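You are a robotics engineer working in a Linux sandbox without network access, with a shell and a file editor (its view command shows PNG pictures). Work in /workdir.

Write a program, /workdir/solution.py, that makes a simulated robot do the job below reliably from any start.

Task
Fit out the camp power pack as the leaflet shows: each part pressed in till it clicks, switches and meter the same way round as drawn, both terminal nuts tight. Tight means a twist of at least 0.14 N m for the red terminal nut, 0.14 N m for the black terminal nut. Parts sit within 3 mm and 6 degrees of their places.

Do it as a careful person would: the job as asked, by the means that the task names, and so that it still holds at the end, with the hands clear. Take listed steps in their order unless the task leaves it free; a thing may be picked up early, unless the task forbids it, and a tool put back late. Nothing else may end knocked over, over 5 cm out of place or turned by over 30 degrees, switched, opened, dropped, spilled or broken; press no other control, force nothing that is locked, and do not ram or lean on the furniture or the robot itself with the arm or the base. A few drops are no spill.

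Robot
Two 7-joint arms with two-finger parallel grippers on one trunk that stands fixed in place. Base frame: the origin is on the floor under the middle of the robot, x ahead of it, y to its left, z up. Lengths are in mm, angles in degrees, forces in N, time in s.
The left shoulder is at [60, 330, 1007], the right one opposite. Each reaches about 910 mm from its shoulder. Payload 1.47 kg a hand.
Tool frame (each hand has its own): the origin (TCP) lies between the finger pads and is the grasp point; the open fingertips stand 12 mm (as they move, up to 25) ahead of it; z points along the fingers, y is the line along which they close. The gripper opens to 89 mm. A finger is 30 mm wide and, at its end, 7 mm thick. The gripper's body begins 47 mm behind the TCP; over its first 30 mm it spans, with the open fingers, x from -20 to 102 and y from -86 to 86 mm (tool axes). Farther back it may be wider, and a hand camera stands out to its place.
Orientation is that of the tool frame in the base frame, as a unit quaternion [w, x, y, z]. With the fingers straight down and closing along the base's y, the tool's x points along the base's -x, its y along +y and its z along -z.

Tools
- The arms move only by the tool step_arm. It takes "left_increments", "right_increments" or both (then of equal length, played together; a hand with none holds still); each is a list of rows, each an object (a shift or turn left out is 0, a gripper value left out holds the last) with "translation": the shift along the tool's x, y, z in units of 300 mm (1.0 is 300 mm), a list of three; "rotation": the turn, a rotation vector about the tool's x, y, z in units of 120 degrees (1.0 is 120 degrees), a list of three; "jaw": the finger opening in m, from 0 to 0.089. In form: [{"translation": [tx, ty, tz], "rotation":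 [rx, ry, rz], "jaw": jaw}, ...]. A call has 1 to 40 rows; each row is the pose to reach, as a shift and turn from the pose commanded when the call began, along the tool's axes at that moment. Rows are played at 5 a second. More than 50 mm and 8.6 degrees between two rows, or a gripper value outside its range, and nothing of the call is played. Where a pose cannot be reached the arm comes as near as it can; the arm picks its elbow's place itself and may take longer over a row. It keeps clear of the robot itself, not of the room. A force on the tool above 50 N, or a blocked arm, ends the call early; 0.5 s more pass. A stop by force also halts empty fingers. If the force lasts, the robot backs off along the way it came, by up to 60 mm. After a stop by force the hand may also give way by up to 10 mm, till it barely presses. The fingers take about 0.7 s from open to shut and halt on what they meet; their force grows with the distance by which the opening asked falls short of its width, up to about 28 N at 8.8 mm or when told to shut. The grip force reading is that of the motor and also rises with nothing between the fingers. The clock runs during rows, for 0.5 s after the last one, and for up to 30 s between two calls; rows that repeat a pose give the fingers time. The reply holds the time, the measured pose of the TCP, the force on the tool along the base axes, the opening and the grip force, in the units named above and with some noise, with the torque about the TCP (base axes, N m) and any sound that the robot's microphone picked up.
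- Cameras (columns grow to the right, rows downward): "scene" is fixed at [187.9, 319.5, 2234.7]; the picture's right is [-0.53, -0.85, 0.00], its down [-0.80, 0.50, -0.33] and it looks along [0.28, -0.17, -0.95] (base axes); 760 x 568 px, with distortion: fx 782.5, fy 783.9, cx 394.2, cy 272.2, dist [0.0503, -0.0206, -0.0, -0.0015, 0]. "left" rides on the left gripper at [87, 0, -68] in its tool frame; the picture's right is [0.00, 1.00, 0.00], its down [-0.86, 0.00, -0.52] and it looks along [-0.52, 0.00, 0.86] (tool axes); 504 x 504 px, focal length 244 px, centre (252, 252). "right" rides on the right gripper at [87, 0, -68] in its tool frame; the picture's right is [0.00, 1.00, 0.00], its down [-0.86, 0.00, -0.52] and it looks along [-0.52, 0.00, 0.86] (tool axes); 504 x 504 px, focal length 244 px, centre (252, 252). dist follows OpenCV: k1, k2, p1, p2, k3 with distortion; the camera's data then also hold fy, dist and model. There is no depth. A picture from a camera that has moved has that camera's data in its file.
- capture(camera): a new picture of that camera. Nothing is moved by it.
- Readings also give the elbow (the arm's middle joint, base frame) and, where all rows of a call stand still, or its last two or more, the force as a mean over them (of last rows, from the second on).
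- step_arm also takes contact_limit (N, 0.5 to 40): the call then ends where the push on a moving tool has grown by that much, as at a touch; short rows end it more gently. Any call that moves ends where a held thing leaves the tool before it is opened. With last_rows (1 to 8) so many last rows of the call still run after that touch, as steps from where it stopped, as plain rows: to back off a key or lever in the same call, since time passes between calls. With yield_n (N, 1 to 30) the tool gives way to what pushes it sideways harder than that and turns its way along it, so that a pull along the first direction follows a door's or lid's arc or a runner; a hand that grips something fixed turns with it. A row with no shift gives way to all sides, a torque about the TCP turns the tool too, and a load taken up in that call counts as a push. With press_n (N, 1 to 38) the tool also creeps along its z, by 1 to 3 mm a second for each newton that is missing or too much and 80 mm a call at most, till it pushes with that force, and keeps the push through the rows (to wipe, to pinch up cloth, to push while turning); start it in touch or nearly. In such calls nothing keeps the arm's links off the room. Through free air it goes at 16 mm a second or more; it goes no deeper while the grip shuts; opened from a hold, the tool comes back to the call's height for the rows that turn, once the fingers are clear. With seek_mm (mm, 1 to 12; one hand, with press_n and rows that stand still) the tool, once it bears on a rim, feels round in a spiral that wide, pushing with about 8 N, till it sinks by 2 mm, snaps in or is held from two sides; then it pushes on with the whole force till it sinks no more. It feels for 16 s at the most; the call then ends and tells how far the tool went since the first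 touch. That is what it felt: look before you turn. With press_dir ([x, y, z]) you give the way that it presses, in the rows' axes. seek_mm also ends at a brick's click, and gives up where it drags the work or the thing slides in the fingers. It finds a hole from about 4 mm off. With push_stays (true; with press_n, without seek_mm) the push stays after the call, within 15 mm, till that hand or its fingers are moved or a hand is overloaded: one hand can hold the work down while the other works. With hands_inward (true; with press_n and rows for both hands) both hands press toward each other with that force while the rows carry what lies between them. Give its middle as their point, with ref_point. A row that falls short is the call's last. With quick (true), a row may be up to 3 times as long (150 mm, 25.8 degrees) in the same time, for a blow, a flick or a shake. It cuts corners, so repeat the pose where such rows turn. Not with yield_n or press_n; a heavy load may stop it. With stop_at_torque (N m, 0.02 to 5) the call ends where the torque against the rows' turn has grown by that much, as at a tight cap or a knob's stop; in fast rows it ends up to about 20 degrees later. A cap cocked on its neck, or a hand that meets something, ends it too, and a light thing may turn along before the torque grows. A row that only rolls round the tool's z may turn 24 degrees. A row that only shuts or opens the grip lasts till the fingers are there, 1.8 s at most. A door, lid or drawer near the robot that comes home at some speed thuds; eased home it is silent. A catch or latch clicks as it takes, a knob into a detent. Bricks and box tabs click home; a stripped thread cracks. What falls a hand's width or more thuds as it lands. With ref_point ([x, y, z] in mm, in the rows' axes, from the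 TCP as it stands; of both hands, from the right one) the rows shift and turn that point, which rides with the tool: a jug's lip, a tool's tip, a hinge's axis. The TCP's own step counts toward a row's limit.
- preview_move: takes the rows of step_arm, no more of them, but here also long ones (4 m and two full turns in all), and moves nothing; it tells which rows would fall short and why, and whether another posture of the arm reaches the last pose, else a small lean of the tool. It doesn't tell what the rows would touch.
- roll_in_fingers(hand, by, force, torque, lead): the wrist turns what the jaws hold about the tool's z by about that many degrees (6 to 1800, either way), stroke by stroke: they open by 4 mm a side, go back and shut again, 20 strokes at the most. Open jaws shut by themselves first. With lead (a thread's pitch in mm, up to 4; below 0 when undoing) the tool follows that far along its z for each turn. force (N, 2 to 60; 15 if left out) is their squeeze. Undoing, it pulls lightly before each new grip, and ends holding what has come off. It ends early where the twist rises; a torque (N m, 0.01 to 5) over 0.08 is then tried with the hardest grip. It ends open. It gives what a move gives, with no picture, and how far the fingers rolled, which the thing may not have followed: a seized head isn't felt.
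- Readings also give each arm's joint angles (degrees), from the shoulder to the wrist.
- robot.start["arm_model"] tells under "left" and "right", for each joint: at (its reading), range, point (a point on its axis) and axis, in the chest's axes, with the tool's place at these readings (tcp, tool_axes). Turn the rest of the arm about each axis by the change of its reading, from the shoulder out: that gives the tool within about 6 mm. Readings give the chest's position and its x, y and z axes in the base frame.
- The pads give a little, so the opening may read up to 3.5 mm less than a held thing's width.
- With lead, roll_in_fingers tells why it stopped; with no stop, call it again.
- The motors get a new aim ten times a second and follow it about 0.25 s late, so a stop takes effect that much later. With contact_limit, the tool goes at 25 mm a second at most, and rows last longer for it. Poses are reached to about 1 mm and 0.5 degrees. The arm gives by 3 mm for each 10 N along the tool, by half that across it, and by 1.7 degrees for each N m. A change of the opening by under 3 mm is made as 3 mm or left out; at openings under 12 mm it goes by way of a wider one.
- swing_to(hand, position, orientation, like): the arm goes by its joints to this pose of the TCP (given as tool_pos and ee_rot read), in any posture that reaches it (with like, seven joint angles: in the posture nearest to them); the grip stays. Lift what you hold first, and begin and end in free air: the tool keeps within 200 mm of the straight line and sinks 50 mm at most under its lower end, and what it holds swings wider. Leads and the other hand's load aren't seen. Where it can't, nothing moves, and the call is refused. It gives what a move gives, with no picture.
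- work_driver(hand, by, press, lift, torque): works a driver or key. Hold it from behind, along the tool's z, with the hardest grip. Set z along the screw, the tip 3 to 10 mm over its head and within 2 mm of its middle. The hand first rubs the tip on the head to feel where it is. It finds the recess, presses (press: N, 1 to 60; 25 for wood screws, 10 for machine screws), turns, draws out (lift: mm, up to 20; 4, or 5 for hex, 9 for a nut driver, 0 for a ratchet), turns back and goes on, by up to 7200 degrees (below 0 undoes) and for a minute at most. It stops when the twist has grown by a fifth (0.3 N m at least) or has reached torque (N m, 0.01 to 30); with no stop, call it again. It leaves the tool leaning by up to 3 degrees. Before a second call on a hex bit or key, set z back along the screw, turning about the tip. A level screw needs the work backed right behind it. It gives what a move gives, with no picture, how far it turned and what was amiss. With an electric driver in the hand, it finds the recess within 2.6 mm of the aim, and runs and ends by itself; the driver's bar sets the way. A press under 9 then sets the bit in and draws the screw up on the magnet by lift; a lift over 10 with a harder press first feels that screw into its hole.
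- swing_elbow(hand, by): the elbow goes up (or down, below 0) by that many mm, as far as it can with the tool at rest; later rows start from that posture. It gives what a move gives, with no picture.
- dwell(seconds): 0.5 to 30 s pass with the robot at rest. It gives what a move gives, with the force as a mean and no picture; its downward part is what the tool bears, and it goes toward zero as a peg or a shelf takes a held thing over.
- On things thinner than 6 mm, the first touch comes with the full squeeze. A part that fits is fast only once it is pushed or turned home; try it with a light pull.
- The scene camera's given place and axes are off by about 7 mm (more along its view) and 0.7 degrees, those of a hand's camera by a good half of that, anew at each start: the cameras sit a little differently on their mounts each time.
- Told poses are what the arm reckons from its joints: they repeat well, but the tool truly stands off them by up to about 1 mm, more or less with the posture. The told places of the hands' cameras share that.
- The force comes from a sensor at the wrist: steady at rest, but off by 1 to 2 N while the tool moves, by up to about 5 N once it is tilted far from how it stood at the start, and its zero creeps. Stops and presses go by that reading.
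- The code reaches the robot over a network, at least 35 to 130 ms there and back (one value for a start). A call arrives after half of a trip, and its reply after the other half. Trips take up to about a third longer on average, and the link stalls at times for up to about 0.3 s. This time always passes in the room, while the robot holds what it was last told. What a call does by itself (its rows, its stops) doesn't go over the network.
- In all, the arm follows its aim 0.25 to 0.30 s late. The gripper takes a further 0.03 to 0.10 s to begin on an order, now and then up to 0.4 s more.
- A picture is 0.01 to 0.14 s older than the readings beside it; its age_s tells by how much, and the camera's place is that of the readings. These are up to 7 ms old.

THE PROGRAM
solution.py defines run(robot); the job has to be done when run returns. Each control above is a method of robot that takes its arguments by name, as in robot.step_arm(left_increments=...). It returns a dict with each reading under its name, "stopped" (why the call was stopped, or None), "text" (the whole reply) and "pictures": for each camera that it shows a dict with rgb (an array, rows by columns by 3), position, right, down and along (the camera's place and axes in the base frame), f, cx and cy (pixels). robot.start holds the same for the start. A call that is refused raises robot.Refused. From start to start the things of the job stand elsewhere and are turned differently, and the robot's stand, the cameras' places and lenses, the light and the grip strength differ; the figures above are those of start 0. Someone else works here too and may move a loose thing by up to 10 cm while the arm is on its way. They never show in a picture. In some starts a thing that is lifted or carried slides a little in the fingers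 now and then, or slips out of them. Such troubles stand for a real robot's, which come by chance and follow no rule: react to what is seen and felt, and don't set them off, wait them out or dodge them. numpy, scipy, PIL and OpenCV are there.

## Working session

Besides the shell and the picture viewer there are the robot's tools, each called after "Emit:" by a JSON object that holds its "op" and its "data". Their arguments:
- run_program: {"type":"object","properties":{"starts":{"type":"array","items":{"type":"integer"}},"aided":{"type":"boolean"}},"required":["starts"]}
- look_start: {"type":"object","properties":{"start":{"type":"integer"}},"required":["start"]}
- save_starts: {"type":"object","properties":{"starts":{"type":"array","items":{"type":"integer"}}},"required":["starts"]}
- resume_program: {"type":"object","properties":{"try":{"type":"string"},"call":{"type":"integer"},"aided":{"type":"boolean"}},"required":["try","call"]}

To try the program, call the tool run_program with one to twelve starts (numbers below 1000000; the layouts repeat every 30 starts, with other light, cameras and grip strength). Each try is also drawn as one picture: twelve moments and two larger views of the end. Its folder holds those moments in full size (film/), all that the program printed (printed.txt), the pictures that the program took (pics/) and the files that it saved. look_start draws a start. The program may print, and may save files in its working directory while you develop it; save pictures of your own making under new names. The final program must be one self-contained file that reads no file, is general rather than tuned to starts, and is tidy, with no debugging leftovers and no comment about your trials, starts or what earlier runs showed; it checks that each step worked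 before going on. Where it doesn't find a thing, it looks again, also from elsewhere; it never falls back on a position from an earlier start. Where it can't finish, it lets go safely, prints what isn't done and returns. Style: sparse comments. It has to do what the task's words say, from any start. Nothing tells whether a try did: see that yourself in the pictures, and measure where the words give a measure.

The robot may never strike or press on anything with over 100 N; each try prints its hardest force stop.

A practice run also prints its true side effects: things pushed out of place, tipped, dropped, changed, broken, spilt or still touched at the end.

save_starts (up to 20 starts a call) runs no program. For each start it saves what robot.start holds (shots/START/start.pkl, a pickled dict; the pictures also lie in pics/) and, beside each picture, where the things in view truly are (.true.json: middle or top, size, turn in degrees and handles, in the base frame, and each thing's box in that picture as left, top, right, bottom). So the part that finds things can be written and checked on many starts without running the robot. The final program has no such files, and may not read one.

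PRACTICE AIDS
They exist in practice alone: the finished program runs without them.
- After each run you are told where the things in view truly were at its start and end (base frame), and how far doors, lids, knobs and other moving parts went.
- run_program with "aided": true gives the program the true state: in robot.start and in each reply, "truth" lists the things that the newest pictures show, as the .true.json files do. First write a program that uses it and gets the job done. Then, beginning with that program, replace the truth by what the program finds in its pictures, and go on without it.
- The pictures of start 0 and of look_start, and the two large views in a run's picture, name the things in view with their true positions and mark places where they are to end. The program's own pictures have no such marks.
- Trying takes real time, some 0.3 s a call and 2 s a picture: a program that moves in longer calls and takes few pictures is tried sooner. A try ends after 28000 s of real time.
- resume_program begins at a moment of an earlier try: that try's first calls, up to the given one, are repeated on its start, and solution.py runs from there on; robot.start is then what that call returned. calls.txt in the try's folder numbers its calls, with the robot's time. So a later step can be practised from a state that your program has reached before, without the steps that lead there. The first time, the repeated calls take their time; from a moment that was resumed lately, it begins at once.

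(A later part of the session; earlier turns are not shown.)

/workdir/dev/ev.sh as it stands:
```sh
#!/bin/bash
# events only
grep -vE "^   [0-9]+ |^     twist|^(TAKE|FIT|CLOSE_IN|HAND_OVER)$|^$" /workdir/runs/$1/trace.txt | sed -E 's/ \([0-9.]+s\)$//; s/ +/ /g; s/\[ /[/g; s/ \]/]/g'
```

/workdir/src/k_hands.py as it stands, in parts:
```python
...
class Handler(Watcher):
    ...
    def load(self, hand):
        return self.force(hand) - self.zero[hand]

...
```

```bash
cd /workdir; for r in 30 31 32 33 35 36 51 53 54 55; do echo "== $r"; bash dev/ev.sh 029_start$r | awk '/^STEP/{st=$2" "$3" "$4; f=0} /^FAULT (seat|face)/{f=1; n=0; printf "\n[%s] %s", st, $0; next} f && n<14 && /^(GATHER|DISCOVER|RETAKE|PULL_OUT|TROUBLE in (fit|take|close_in|retake|lay_down|hand_over)|PLAN|SEATED|GAVE|LOW|STOCK|CONFIRM.*(False|GONE))/{n++; s=$0; sub(/ at \[.*/,"",s); sub(/^GATHER.*/,"G",s); sub(/ err.*/,"",s); sub(/TROUBLE in /,"!",s); sub(/the .* slipped out of the fingers/,"slip",s); sub(/ fit [0-9.]+ moved.*/,"",s); gsub(/(black|red|blue|yellow|green|grey|white|orange|clear) /,"",s); printf " | %s", substr(s,1,62); if ($1=="SEATED"||$1=="LOW") f=0}'; echo; done
```

```text
== 30

[3 black lighter] FAULT face [-128. 60. 106.] | !fit: slip | G | DISCOVER 1 ['lighter outlet [708. 123.] 0.33'] | PLAN 2.1 lighter outlet left | SEATED True False
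[9 red switch] FAULT seat [4. 5. 64.] | !fit: slip | G | DISCOVER 1 ['switch [662. -19.] 0.64'] | PLAN 3.7 switch left | PLAN 3.9 switch left | SEATED True True
[19 red key] FAULT face [81. -15. 112.] | !fit: slip | G | DISCOVER 1 ['key [510. -149.] 0.75'] | PLAN 5.3 key left | SEATED True True
== 31

[0 red nut] FAULT seat [73. 68. 74.] | !fit: slip | G | RETAKE | PULL_OUT True | PLAN 1.9 nut right | LOW True
[7 yellow switch] FAULT face [-24. -5. 105.] | !fit: slip | G | DISCOVER 1 ['switch [391. -82.] 0.32'] | PLAN 4.2 switch left | PLAN 5.6 switch left | SEATED True True
[18 clear cover] FAULT face [-63. -9. 109.] | !fit: slip | G | DISCOVER 3 ['wood block [471. -446.] 0.76', 'wood rack [300. 2 | STOCK missing [('cover', 'clear')] | DISCOVER 3 ['wood rack [299. 275.] 0.55', 'wood block [471. -4 | STOCK missing [('cover', 'clear')] | !close_in: the cover is not to be seen | GAVE UP Traceback (most recent call last):
== 32

[1 black nut] FAULT seat [132. 68. 72.] | !fit: slip | G | RETAKE | PULL_OUT True | PLAN 3.7 nut right | LOW True
[10 grey relay] FAULT face [110. -55. 112.] | !fit: slip | G | DISCOVER 1 ['relay [627. 40.] 0.78'] | PLAN 2.4 relay right | !fit: the left arm stopped short | PULL_OUT True | PLAN 1.1 relay right | !fit: the right arm stopped short | PULL_OUT True | PLAN 2.1 relay right | !fit: the right arm stopped short | PULL_OUT True | PLAN 2.7 relay left | !fit: the left arm stopped short
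== 33

[1 black nut] FAULT face [71. 84. 109.] | !fit: slip | G | DISCOVER 1 ['nut [628. -240.] 0.87'] | PLAN 4.3 nut right | !hand_over: the fingers met something on their way to the nut | PLAN 4.1 nut right | !hand_over: the fingers met something on their way to the nut | PLAN 4.1 nut right | !hand_over: the fingers met something on their way to the nut | PLAN 3.6 nut left | !fit: the nut slid in the fingers | PULL_OUT True | PLAN 1.9 nut right | LOW True
[2 black lighter] FAULT seat [-134. 70. 75.] | !fit: slip | G | DISCOVER 1 ['lighter outlet [631. 129.] 0.31'] | RETAKE | PULL_OUT True | PLAN 1.6 lighter outlet left | SEATED True True
[17 blue fuse] FAULT face [71. -82. 112.] | !fit: slip | G | DISCOVER 1 ['fuse [522. -69.] 0.63'] | PLAN 9.9 fuse right | PLAN 3.4 fuse right | SEATED True True
== 35

[4 blue USB] FAULT seat [-32. 67. 65.] | !fit: slip | G | RETAKE | PULL_OUT True | PLAN 1.5 USB outlet right | SEATED True False
[7 yellow switch] FAULT face [-70. 8. 105.] | !fit: slip | G | RETAKE | !retake: the fingers met something on their way to the switch | DISCOVER 14  | STOCK missing [('switch', 'yellow')] | DISCOVER 1 ['switch [428. 178.] 0.31'] | PLAN 4.6 switch right | PLAN 7.0 switch right | PLAN 10.2 switch right | PLAN 4.7 switch right | !fit: the switch slid in the fingers | PULL_OUT True | PLAN 1.5 switch left
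[17 blue fuse] FAULT face [73. -85. 111.] | !fit: slip | G | DISCOVER 1 ['fuse [301. 11.] 0.68'] | PLAN 5.8 fuse right | PLAN 11.0 fuse right | PLAN 3.2 fuse right | SEATED True True
== 36

[7 yellow switch] FAULT face [-83. 52. 103.] | !fit: slip | G | RETAKE | !retake: the fingers met something on their way to the switch | DISCOVER 14  | STOCK missing [('switch', 'yellow')] | DISCOVER 1 ['switch [518. 50.] 0.32'] | PLAN 20.2 switch right | PLAN 2.7 cover left | PLAN 6.7 cover right | PLAN 14.9 switch right SLIDE push [410. -306. 751.] by [28. -2 | PLAN 2.7 cover left | PLAN 6.7 cover right | PLAN 14.9 switch right SLIDE push [410. -307. 751.] by [28. -2
[11 grey relay] FAULT face [55. -54. 113.] | !fit: slip | G | DISCOVER 10  | STOCK missing [('relay', 'grey')] | DISCOVER 1 ['relay [421. -171.] 0.63'] | PLAN 2.7 relay right | SEATED True True
[19 red key] FAULT seat [115. -61. 69.] | !fit: slip | G | DISCOVER 1 ['key [442. -160.] 0.35'] | RETAKE | PULL_OUT True | PLAN 1.1 key right | SEATED True True
== 51

[5 white volt] FAULT seat [20. 68. 66.] | !fit: slip | PULL_OUT True | G | RETAKE | PULL_OUT True | PLAN 1.6 volt meter left | SEATED True False
[11 grey relay] FAULT face [114. 53. 114.] | !fit: slip | G | RETAKE | !retake: the fingers met something on their way to the relay | DISCOVER 10  | STOCK missing [('relay', 'grey')] | DISCOVER 10  | STOCK missing [('relay', 'grey')] | !close_in: the relay is not to be seen | GAVE UP Traceback (most recent call last):
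[13 yellow fuse] FAULT face [-40. -66. 112.] | !fit: slip | G | DISCOVER 1 ['relay [460. 78.] 0.82'] | DISCOVER 8  | STOCK missing [('relay', 'grey'), ('fuse', 'yellow')] | DISCOVER 1 ['relay [457. 74.] 0.40'] | DISCOVER 8  | STOCK missing [('relay', 'grey'), ('fuse', 'yellow')] | !close_in: the fuse is not to be seen | GAVE UP Traceback (most recent call last):
== 53

[3 black lighter] FAULT seat [-79. 67. 75.] | !fit: slip | G | DISCOVER 1 ['lighter outlet [780. -22.] 0.40'] | RETAKE | PULL_OUT True | PLAN 4.3 lighter outlet left | SEATED True True
[6 blue switch] FAULT face [-136. 21. 106.] | !fit: slip | G | DISCOVER 1 ['switch [737. -2.] 0.45'] | PLAN 12.8 cover left | PLAN 14.2 cover left SLIDE drag [847. 237. 752.] by [-112. 114 | PLAN 21.8 switch left | PLAN 12.8 cover left | PLAN 14.2 cover left SLIDE drag [847. 237. 752.] by [-112. 114 | PLAN 18.3 switch right SLIDE push [547. -4. 751.] by [11. 39.  | PLAN 12.8 cover left | PLAN 14.2 cover left SLIDE drag [847. 237. 752.] by [-112. 114 | PLAN 17.3 switch right SLIDE push [546. -3. 751.] by [-0. -40. | PLAN 12.8 cover left | PLAN 14.2 cover left SLIDE drag [847. 237. 752.] by [-112. 114
[11 grey relay] FAULT face [47. 1. 111.] | !fit: slip | G | DISCOVER 1 ['relay [680. -124.] 0.33'] | PLAN 9.0 relay right | CONFIRM* relay False | PLAN 9.0 relay right | PLAN 2.3 relay left | SEATED True True
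== 54

[0 red nut] FAULT seat [69. 70. 67.] | !fit: slip | PULL_OUT True | G | RETAKE | PULL_OUT False
[12 yellow fuse] FAULT face [-136. -20. 112.] | !fit: slip | G | RETAKE | !retake: the fingers did not close on the fuse as expected | PLAN 8.6 fuse left | !lay_down: slip | G | DISCOVER 1 ['fuse [728. 464.] 0.76'] | PLAN 3.9 fuse left | DISCOVER 1 ['cover [590. 631.] 0.29'] | SEATED True False
== 55

[4 blue USB] FAULT face [39. 67. 104.] | !fit: slip | G | DISCOVER 1 ['USB outlet [666. -34.] 0.36'] | PLAN 2.1 USB outlet left | PLAN 2.7 USB outlet left | SEATED True True
[16 red fuse] FAULT seat [-7. -58. 80.] | !fit: slip | G | RETAKE | PULL_OUT False
[19 red key] FAULT face [98. -38. 110.] | !fit: slip | G | DISCOVER 1 ['key [567. -97.] 0.69'] | PLAN 1.9 key right | SEATED True True
```

```bash
cd /workdir/dev; export OMP_NUM_THREADS=1 OPENBLAS_NUM_THREADS=1; for r in 30 31 32 33 35 36 51 53 54 55; do bash ev.sh 029_start$r | awk -v r=$r '/^STEP/{st=$2} (st==4||st==5) && /^(LOCATE|SEATED|CONFIRM\*)/{s=$0; if ($1=="LOCATE") {sub(/.*\] \[/,"",s); n=split(s,a," "); s="L" a[n]} else if ($1=="SEATED") {s="S" $3} else {s="c" $(NF)}; out[st]=out[st] " " s} END{print r, "USB", out[4], "| meter", out[5]}'; done; python - <<'E'
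import pickle
L=pickle.load(open('/workdir/runs/029_start53/log.pkl','rb'))
print(L[40][2]['truth'][:2] if 'truth' in L[40][2] else L[40][2].keys())
E
```

```text
30 USB  c2.4 L2.6] STrue | meter  c0.6 L-0.2] STrue
31 USB  c0.6 L0.4] STrue | meter  c0.0 L0.7] STrue
32 USB  c1.0 L-2.5] STrue | meter  c0.4 L0.2] SFalse
33 USB  c0.0 L-0.1] STrue | meter  c0.2 L0.2] STrue
35 USB  c2.9 L-0.6] L-2.4] c1.7 c0.9 L-0.4] SFalse | meter  c1.0 L0.2] SFalse L0.4]
36 USB  c1.2 L0.5] STrue | meter  c0.8 L-0.2] STrue
51 USB  c0.0 L-0.3] STrue | meter  c0.8 L1.7] L0.6] c0.2 c0.5 L-0.3] SFalse
53 USB  c1.6 L-1.9] STrue | meter  c0.1 L-0.7] STrue
54 USB  c0.4 L-2.5] STrue | meter  c0.2 L-1.3] STrue
55 USB  c1.2 L2.1] c21.1 c5.7 L1.2] STrue | meter  c0.5 L-0.] STrue
[{'name': 'yellow blade fuse', 'centre': [867.0, 389.0, 744.0], 'size': [9.0, 29.0, 34.0], 'yaw': 97.0, 'tilt': 90, 'foot_top_z': [740.0, 749.0]}, {'name': 'yellow blade fuse', 'centre': [752.0, 176.0, 744.0], 'size': [9.0, 29.0, 34.0], 'yaw': -176.0, 'tilt': 90, 'foot_top_z': [740.0, 749.0]}]
```

```bash
cd /workdir; wc -l src/*; ls runs | tail -15; cat dev/ed.py; cat dev/build.py
```

```text
   258 src/a_geom.py
   101 src/b_models.py
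   213 src/c_view.py
   182 src/d_arm.py
   103 src/e_find.py
   198 src/e_stock.py
   111 src/f_grasp.py
    97 src/g_world.py
   162 src/h_move.py
   387 src/i_plan.py
   201 src/j_watch.py
   234 src/k_hands.py
   226 src/l_fit.py
   111 src/m_job.py
  2584 total
027_start28
027_start3
027_start7
028_start1
028_start25
029_start30
029_start31
029_start32
029_start33
029_start35
029_start36
029_start51
029_start53
029_start54
029_start55
def sub(f,a,b,n=1):
    f='/workdir/src/'+f if '/' not in f else f
    s=open(f).read(); assert s.count(a)==n,(f,a,s.count(a)); open(f,'w').write(s.replace(a,b))
def between(f,a,b,new):
    f='/workdir/src/'+f
    s=open(f).read(); i=s.index(a); j=s.index(b,i+1) if b else len(s); open(f,'w').write(s[:i]+new+s[j:])
import sys,glob
def source(extra=(),mods=None):
    files=sorted(glob.glob('/workdir/src/*.py'))
    if mods: files=[f for f in files if f.split('/')[-1][0] in mods]
    return ''.join(open(f).read() for f in files)+''.join('\n\n'+open('/workdir/dev/'+e).read() for e in extra)
if __name__=='__main__':
    mods=sys.argv[1] if sys.argv[1]!='all' else None
    s=source(sys.argv[2:],mods); compile(s,'solution.py','exec'); open('/workdir/solution.py','w').write(s); print(len(s.splitlines()),'lines')
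```

```bash
cd /workdir; cat src/g_world.py src/m_job.py src/l_fit.py
```

```text
# ---------------------------------------------------------------- what stands where

class Trouble(Exception):
    """A step did not work out."""


class Blocked(Trouble):
    """An arm cannot get where it is to go."""


class Lost(Trouble):
    """A part cannot be found."""


class Thing:
    """A loose thing, or a part that has been fitted."""

    def __init__(self, kind, colour, T):
        self.kind, self.colour, self.pose = kind, colour, T
        self.fitted, self.fit, self.share = False, 0.0, 0.0

    def __str__(self):
        return f"{self.colour} {self.kind.name}"

    @property
    def middle(self):
        return apply(self.pose, self.kind.shape.middle)

    @property
    def rest(self):
        return int(np.argmax([rest[2, :3] @ self.pose[2, :3] for rest in self.kind.rests]))

    def blocks(self):
        return moved(self.kind.shape.blocks, self.pose)

    def bodies(self):
        return [apply(self.pose, s.points) for s in self.kind.shape.solids if not s.flat]


class Hold:
    """A thing in a hand: its pose in the tool frame, the opening that holds it, and how it would rest."""

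    def __init__(self, thing, T, width, rest):
        self.thing, self.pose, self.width, self.rest = thing, T, width, rest

    def blocks(self):
        return moved(self.thing.kind.shape.blocks, self.pose)


class World:
    """The table, the pack, the leaflet and the things round them, as last seen."""

    def __init__(self, shoulders):
        self.pack = self.leaflet = self.table = None
        self.things = []
        self.columns = np.array([block((x - 62, y - 62, TABLE), (x + 62, y + 62, z + 50)) for x, y, z in shoulders])

    def loose(self):
        return [t for t in self.things if not t.fitted]

    def within(self, P):
        """How far points lie inside the table's edge."""
        outline = np.float32(self.table[:, :2])
        return np.array([cv2.pointPolygonTest(outline, (float(x), float(y)), True) for x, y, _ in P])

    def on_pack(self, spot):
        x, y, z = apply(inv(self.pack), spot)
        return abs(x) < 165 and abs(y) < 105 and z > -10

    def face(self):
        """The corners of the pack's face, and convex bodies that hide it."""
        return (apply(self.pack, corners((-160, -100, 0), (160, 100, 0))),
                [apply(self.pack, s.points) for s in PACK.solids[1:]] + self.fitted_bodies())

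    def fitted_bodies(self):
        return [body for t in self.things if t.fitted for body in t.bodies()]

    def fixtures(self):
        """Convex bodies that hide the table."""
        sheet = apply(self.leaflet, corners((-218, -4, -3), (218, 300, 0)))
        under = apply(self.leaflet, corners((-218, 0, 0), (218, 430, 0))) * (1, 1, 0) + TABLE * EZ
        case = apply(self.pack, corners((-162, -102, -PACK_HEIGHT), (162, 102, 0)))
        return [np.vstack([sheet, under]), case, *block_corners(moved(PACK.blocks[1:], self.pack)), *self.fitted_bodies()]

    def obstacles(self, skip=None, floor=TABLE):
        """Blocks for all that stands in the way, but for a thing or a list of things."""
        skip = skip if isinstance(skip, list) else [skip]
        if self.pack is None:
            return np.concatenate([[block((-500, -2000, 0), (2000, 2000, 1005))], self.columns])
        out = [[block((-500, -2000, 0), (2000, 2000, floor))], self.columns, moved(PACK.blocks, self.pack)]
        if self.leaflet is None:
            out.append(moved(block((-420, 180, -85), (420, 700, 180))[None], self.pack))
        else:
            out.append(moved(block((-222, -4, -12), (222, 305, 4))[None], self.leaflet))
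        return np.concatenate(out + [t.blocks() for t in self.things if t not in skip])


# ---------------------------------------------------------------- the job

class Job(Fitter):
    """Works through the leaflet's steps."""

    def step(self, kind, colour, x, y):
        """Fits one part, taking up the work again after mishaps."""
        self.aim_at(x, y)
        for _ in range(10):
            try:
                if not self.gather():
                    self.bring(kind, colour)
                return
            except Lost:
                raise
            except Exception as trouble:
                print(f"{colour} {kind.name}: {trouble}")
                self.known = {}
                self.recover()
        raise Trouble(f"the {colour} {kind.name} could not be fitted")

    def gather(self):
        """Looks for what has slipped: on the pack, on the table and in its place; True if it sits fast there."""
        world = self.world
        while self.fallen:
            thing, spot = self.fallen.pop()
            nearest = apply(world.pack, np.clip(apply(inv(world.pack), spot), (-110, -50, 0), (110, 50, 0)))
            if np.linalg.norm((nearest - spot)[:2]) < 130:
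                self.find_pack_again()
                self.look_at(nearest, 240, 200)
            place = (world.pack @ self.site)[:2, 3]
            for t in world.loose():
                if np.linalg.norm(t.middle[:2] - place) < 20 and (t.pose[2, 2] > 0.9 or t.fit < 0.5):
                    world.things.remove(t)
            if (thing.kind, thing.colour) in self.missing():
                self.look_at(spot * (1, 1, 0), 300, 240)
            if (thing.kind, thing.colour) in self.missing() and np.linalg.norm(spot[:2] - place) < 50:
                hand, seat = self.retake(thing)
                if not self.pull_out(hand):
                    self.leave(hand, seat)
                    print(f"The {thing} holds against a pull, but may not be quite home.")
                    return True
                self.set_aside(hand)
        return False

    def bring(self, kind, colour):
        if kind is COVER:
            self.free_key()
        hand = self.fetch(kind, colour)
        if self.held[hand].rest[2, 2] < 0.9:
            self.hand_over(hand)
            hand = other(hand)
        self.fit(hand)

    def free_key(self):
        """Moves the key out now if that takes the cover, which will not be at hand later."""
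        for _ in range(3):
            key = self.candidates(KEY, "red")[0]
            plan = None if self.any_picks(key) else self.slide_plan(key)
            if not (isinstance(plan, Slide) and plan.means == "stick"):
                return
            self.slide(plan)

    def recover(self):
        """Frees the hands and lays down what they hold."""
        for hand in sorted(HANDS, key=lambda h: bool(self.held[h])):
            for _ in range(3):
                try:
                    self.draw_back(hand)
                    if self.held[hand]:
                        self.set_aside(hand)
                    self.park(hand)
                    break
                except Exception as trouble:
                    print(f"{hand} hand: {trouble}")

    def draw_back(self, hand):
        self.unload(hand, 8.0)
        if self.room(hand, [self.tool(hand)], None, self.world.obstacles())[0] < 25 and not self.pull_out(hand):
            spot = self.tool(hand)[:3, 3]
            if self.held[hand] and self.world.on_pack(spot):
                self.fallen.append((self.let_go(hand, 9), spot))
                self.rise(hand, 50)

    def finish(self):
        """Takes the hands clear; what cannot be set aside is put down where it is."""
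        self.recover()
        for hand in HANDS:
            with contextlib.suppress(Trouble):
                if self.held[hand]:
                    self.lower(hand, self.tool(hand)[2, 3] - TABLE)
                    self.let_go(hand, 14)
                    self.rise(hand, 120)


def run(robot):
    job, done = Job(robot), 0
    try:
        job.survey()
        for step in STEPS:
            job.step(*step)
            done += 1
    except Trouble as trouble:
        print(f"Stopped: {trouble}.")
    job.finish()
    if done < len(STEPS):
        print("Not fitted: " + ", ".join(f"{colour} {kind.name}" for kind, colour, _, _ in STEPS[done:]))
    else:
        print("All parts are fitted.")


# ---------------------------------------------------------------- fitting

PITCH, TIGHT = 1.25, 0.25
GENTLE, FIRM, HARD = (6, 8), (12, 15, 19, 22, 25, 28, 28), (12, 20, 26, 31, 35, 39, 42, 44, 44)


class Fitter(Handler):
    """Presses parts in and screws nuts on."""

    def hover(self, hand):
        """Brings the held part just over its place; returns its pose when fitted, and the nut's stroke."""
        hold, world = self.held[hand], self.world
        kind = hold.thing.kind
        for _ in range(3):
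            for short in (0, 3, 7):
                q, cost, strokes = (a[0] for a in self.seating(hand, kind, [inv(hold.pose)], [hold.width], short))
                if np.isfinite(cost.min()):
                    break
            else:
                raise Trouble(f"the {hold.thing} cannot be fitted the way it is held")
            seats = self.site @ shift(z=-kind.sink) @ symmetries(kind)
            above = shift(z=kind.sink + mouth(kind) + 14) @ seats @ inv(hold.pose)
            way = np.argmin(cost + self.detour(hand, world.pack @ above) / 3)
            self.travel(hand, world.pack @ above[way], q[way])
            view = self.picture(hand)
            self.check(hand, self.now)
            pack, fit = self.sight_pack(view, world.pack)
            if fit < 0.3 or gap(pack, world.pack)[0] > 4:
                self.find_pack_again()
                continue
            if self.has_slid(hand, view):
                raise Trouble(f"the {hold.thing} slid in the fingers")
            before = hold.pose
            self.locate(hand, view, "face")
            if np.all(np.array(gap(before, hold.pose)) < (3, 4)):
                self.go(hand, pack @ shift(z=kind.sink + mouth(kind) + 5) @ seats[way] @ inv(hold.pose), 40)
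                self.zero[hand] = self.force(hand)
                return pack @ seats[way], strokes[way]
        raise Trouble(f"the {hold.thing} could not be lined up with its place")

    def find_pack_again(self):
        """Looks at the pack from above with a free hand, in case it has been moved."""
        world = self.world
        hand = self.onlooker(world.pack[:3, 3])
        view = self.look(hand, world.pack[:3, 3], 400, heading(world.pack[:3, 3] - self.arms[hand].shoulder) + SIDES)
        self.park(hand)
        found = [self.sight_pack(view, T) for T in (world.pack, find_pack([view])[0])] if view else []
        pack, fit = max(found, key=lambda f: f[1], default=(None, 0.0))
        if fit < 0.3:
            raise Trouble("the pack is not to be seen")
        for thing in world.things:
            if thing.fitted:
                thing.pose = pack @ inv(world.pack) @ thing.pose
        world.pack, self.known = pack, {}

    def height(self, hand, seat):
        """How far the held part stands over its seat."""
        return (self.tool(hand) @ self.held[hand].pose - seat)[2, 3]

    def press(self, hand, forces, depth):
        """Pushes down ever harder, till it clicks or the tool has sunk by `depth`; returns the force borne."""
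        floor, borne = self.tool(hand)[2, 3] - depth, 0.0
        if self.load(hand)[2] < 3.5:
            self.lower(hand, depth)
        for force in forces:
            if self.clicked or self.tool(hand)[2, 3] < floor + 0.5:
                break
            self.bear(hand, force)
            borne = self.load(hand)[2]
            if not self.clicked and borne < 0.4 * force:
                self.unload(hand)
                self.lower(hand, max(1.0, self.tool(hand)[2, 3] - floor))
        return borne

    def seek(self, hand):
        """Feels round for the hole; True if the tool sank."""
        self.unload(hand)
        before, down = self.tool(hand), -self.tool(hand)[2, :3]
        self.check(hand, self.play(hand, [before] * 5, press_n=9, seek_mm=5, press_dir=down.tolist()))
        self.unload(hand)
        return (before - self.tool(hand))[2, 3] > 1.8

    def wriggle(self, hand, seat):
        """Rocks the held part about on its place under a light push, so that a far end drops in."""
        self.unload(hand)
        tool, moves = self.tool(hand), ((2, 0, 0), (-2, 0, 0), (0, 1.2, 0), (0, -1.2, 0), (0, 0, 1), (0, 0, -1), (0, 0, 0))
        poses = [seat @ pose(rot(EZ, turn), (x, y, 0)) @ inv(seat) @ tool for x, y, turn in moves for _ in range(4)]
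        self.check(hand, self.play(hand, poses, press_n=8, press_dir=(-tool[2, :3]).tolist()))
        self.unload(hand)

    def fit(self, hand):
        """Fits the held part and makes sure of it."""
        self.park(other(hand))
        thing = self.held[hand].thing
        seat, stroke = self.hover(hand)
        self.clicked = False
        went_in = self.screw_on(hand, seat, stroke) if thing.kind is NUT else self.press_in(hand, seat)
        if not went_in and self.pull_out(hand):
            raise Trouble(f"the {thing} does not go into its place")
        self.leave(hand, seat)
        if not (self.sits_low(hand, thing) and went_in if thing.kind is NUT else self.clicked or self.push_home(hand, thing)):
            self.world.things.remove(thing)
            self.fallen.append((thing, seat[:3, 3]))
            raise Trouble(f"the {thing} is not home")

    def leave(self, hand, seat):
        """Lets go of a part that stands in its place."""
        self.unload(hand)
        thing = self.let_go(hand, 9)
        thing.pose, thing.fitted = seat, True
        self.world.things.append(thing)
        self.rise(hand, 50)

    def press_in(self, hand, seat):
        """Presses the held part in, feeling for the hole where it bears on a rim; True if it went in."""
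        kind, stuck = self.held[hand].thing.kind, False
        rim = kind.sink + mouth(kind) - 1.5
        for attempt in range(6):
            self.press(hand, GENTLE, self.height(hand, seat) + 2.5)
            firmly = stuck or self.height(hand, seat) < 8.5
            if firmly and not self.clicked:
                self.press(hand, FIRM, self.height(hand, seat) + 2.5)
            if self.clicked:
                break
            if kind is COVER and attempt == 0:
                self.wriggle(hand, seat)
                continue
            stuck = self.height(hand, seat) < 3 or not self.seek(hand)
            if stuck and (firmly or self.height(hand, seat) > rim):
                break
        return self.clicked or self.height(hand, seat) < min(rim, 10.5)

    def push_home(self, hand, thing):
        """Presses on a part that stands in its place with the shut fingertips; True if it clicks."""
        R = self.tool(hand)[:3, :3]
        top = apply(thing.pose, (0, 0, thing.kind.shape.hi[2]))
        self.jaws(hand, 0)
        self.go(hand, pose(R, top - lowest(hand_blocks(0.0)[:2], R) + 16 * EZ), 60)
        self.zero[hand] = self.force(hand)
        self.press(hand, HARD, 28)
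        self.unload(hand)
        self.rise(hand, 40)
        return self.clicked

    def pull_out(self, hand):
        """Draws the hand and what it holds straight up; False if that is fast."""
        self.unload(hand)
        fast = self.feel(hand, shift(z=35) @ self.tool(hand), 12.0)
        self.unload(hand)
        return not fast

    def retake(self, thing):
        """Grips a part that stands loose in its place; returns the hand, and the part's pose when fitted."""
        kind = thing.kind
        hand = min(HANDS, key=lambda h: self.head_costs(h, kind).min())
        grasp = head_grasps(kind)[np.argmin(self.head_costs(hand, kind))]
        q, cost, _ = (a[0] for a in self.seating(hand, kind, [grasp.pose], [grasp.width]))
        thing.pose = self.world.pack @ self.site @ shift(z=-kind.sink) @ symmetries(kind)[np.argmin(cost)]
        self.park(other(hand))
        self.open_to(hand, grasp.width + 10)
        self.travel(hand, thing.pose @ grasp.pose @ shift(z=-STAND_OFF), q[np.argmin(cost)])
        in_hand = self.grip(hand, thing, Grasp(grasp.pose, grasp.width, 0.0, False))
        self.held[hand] = Hold(thing, in_hand, self.opening(hand), pose())
        return hand, thing.pose

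    def sits_low(self, hand, thing):
        """False if a picture shows that a part stands proud of its place."""
        view, shape, screens = self.picture(hand), thing.kind.shape, self.screens()

        def outlines(T):
            return [Outline(view, shape, T, thing.colour, ground="face", screens=screens)]

        poses = [refine(outlines, shape, shift(z=z) @ thing.pose, (0.3, 0.3, 2, 0.5, 0.5, 2), (3, 2, 1.5)) for z in (0, 3, 6)]
        fit, proud = max((support(outlines(T)), (T - thing.pose)[2, 3]) for T in poses)
        return fit < 0.4 or proud < 3.5

    def twist(self, hand, axis):
        """The torque on the tool about an upright axis."""
        lever = (self.tool(hand)[:3, 3] - axis) / 1000
        return self.now[hand + "_wrist_torque"][2] + np.cross(lever, self.load(hand))[2]

    def screw_on(self, hand, seat, stroke):
        """Sets the held nut on its stud and turns it stroke by stroke; True once it is tight."""
        hold = self.held[hand]
        self.press(hand, (4, 5, 5), self.height(hand, seat) - 3)
        if self.height(hand, seat) > 9.5:
            self.seek(hand)
            self.press(hand, (4, 4), 6)
        if not 3.5 < self.height(hand, seat) < 9.5:
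            return False
        start, above = self.tool(hand), self.height(hand, seat)
        axis = (start @ hold.pose)[:3, 3]

        def about(degrees):
            return shift(*axis) @ pose(rot(EZ, degrees)) @ shift(*-axis)

        def arc(T, first, last, step=8):
            return [about(a) @ T for a in np.linspace(first, last, int(np.ceil(abs(last - first) / step)) + 1)[1:]]

        total, stopped, free = 0.0, False, 0.0
        while total < 3600:
            self.bear(hand, 3.0)
            if stopped:
                for _ in range(int(min(stroke, 60) // 3)):
                    self.check(hand, self.play(hand, arc(self.tool(hand), 0, -3), hold=2))
                    if self.twist(hand, axis) - free > TIGHT:
                        return True
                stopped = self.twist(hand, axis) - free > 0.1
                if self.twist(hand, axis) - free > 0.17:
                    return True
            else:
                reply = self.play(hand, arc(self.tool(hand), 0, -stroke), stop_at_torque=0.12)
                self.check(hand, reply)
                stopped = bool(reply["stopped"])
            turned = (heading(start[:3, 1]) - heading(self.tool(hand)[:3, 1]) + 20) % 360 - 20
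            total += max(turned, 20)
            self.unload(hand, 5.0)
            self.jaws(hand, hold.width + 9)
            back = arc(shift(z=-min(above, total / 360 * PITCH)) @ start, -max(turned, 1), 0, 15)
            self.play(hand, back, hold=1, quick=True)
            self.zero[hand] = self.force(hand)
            free = self.twist(hand, axis)
            self.jaws(hand, hold.width - 12)
        return False
```

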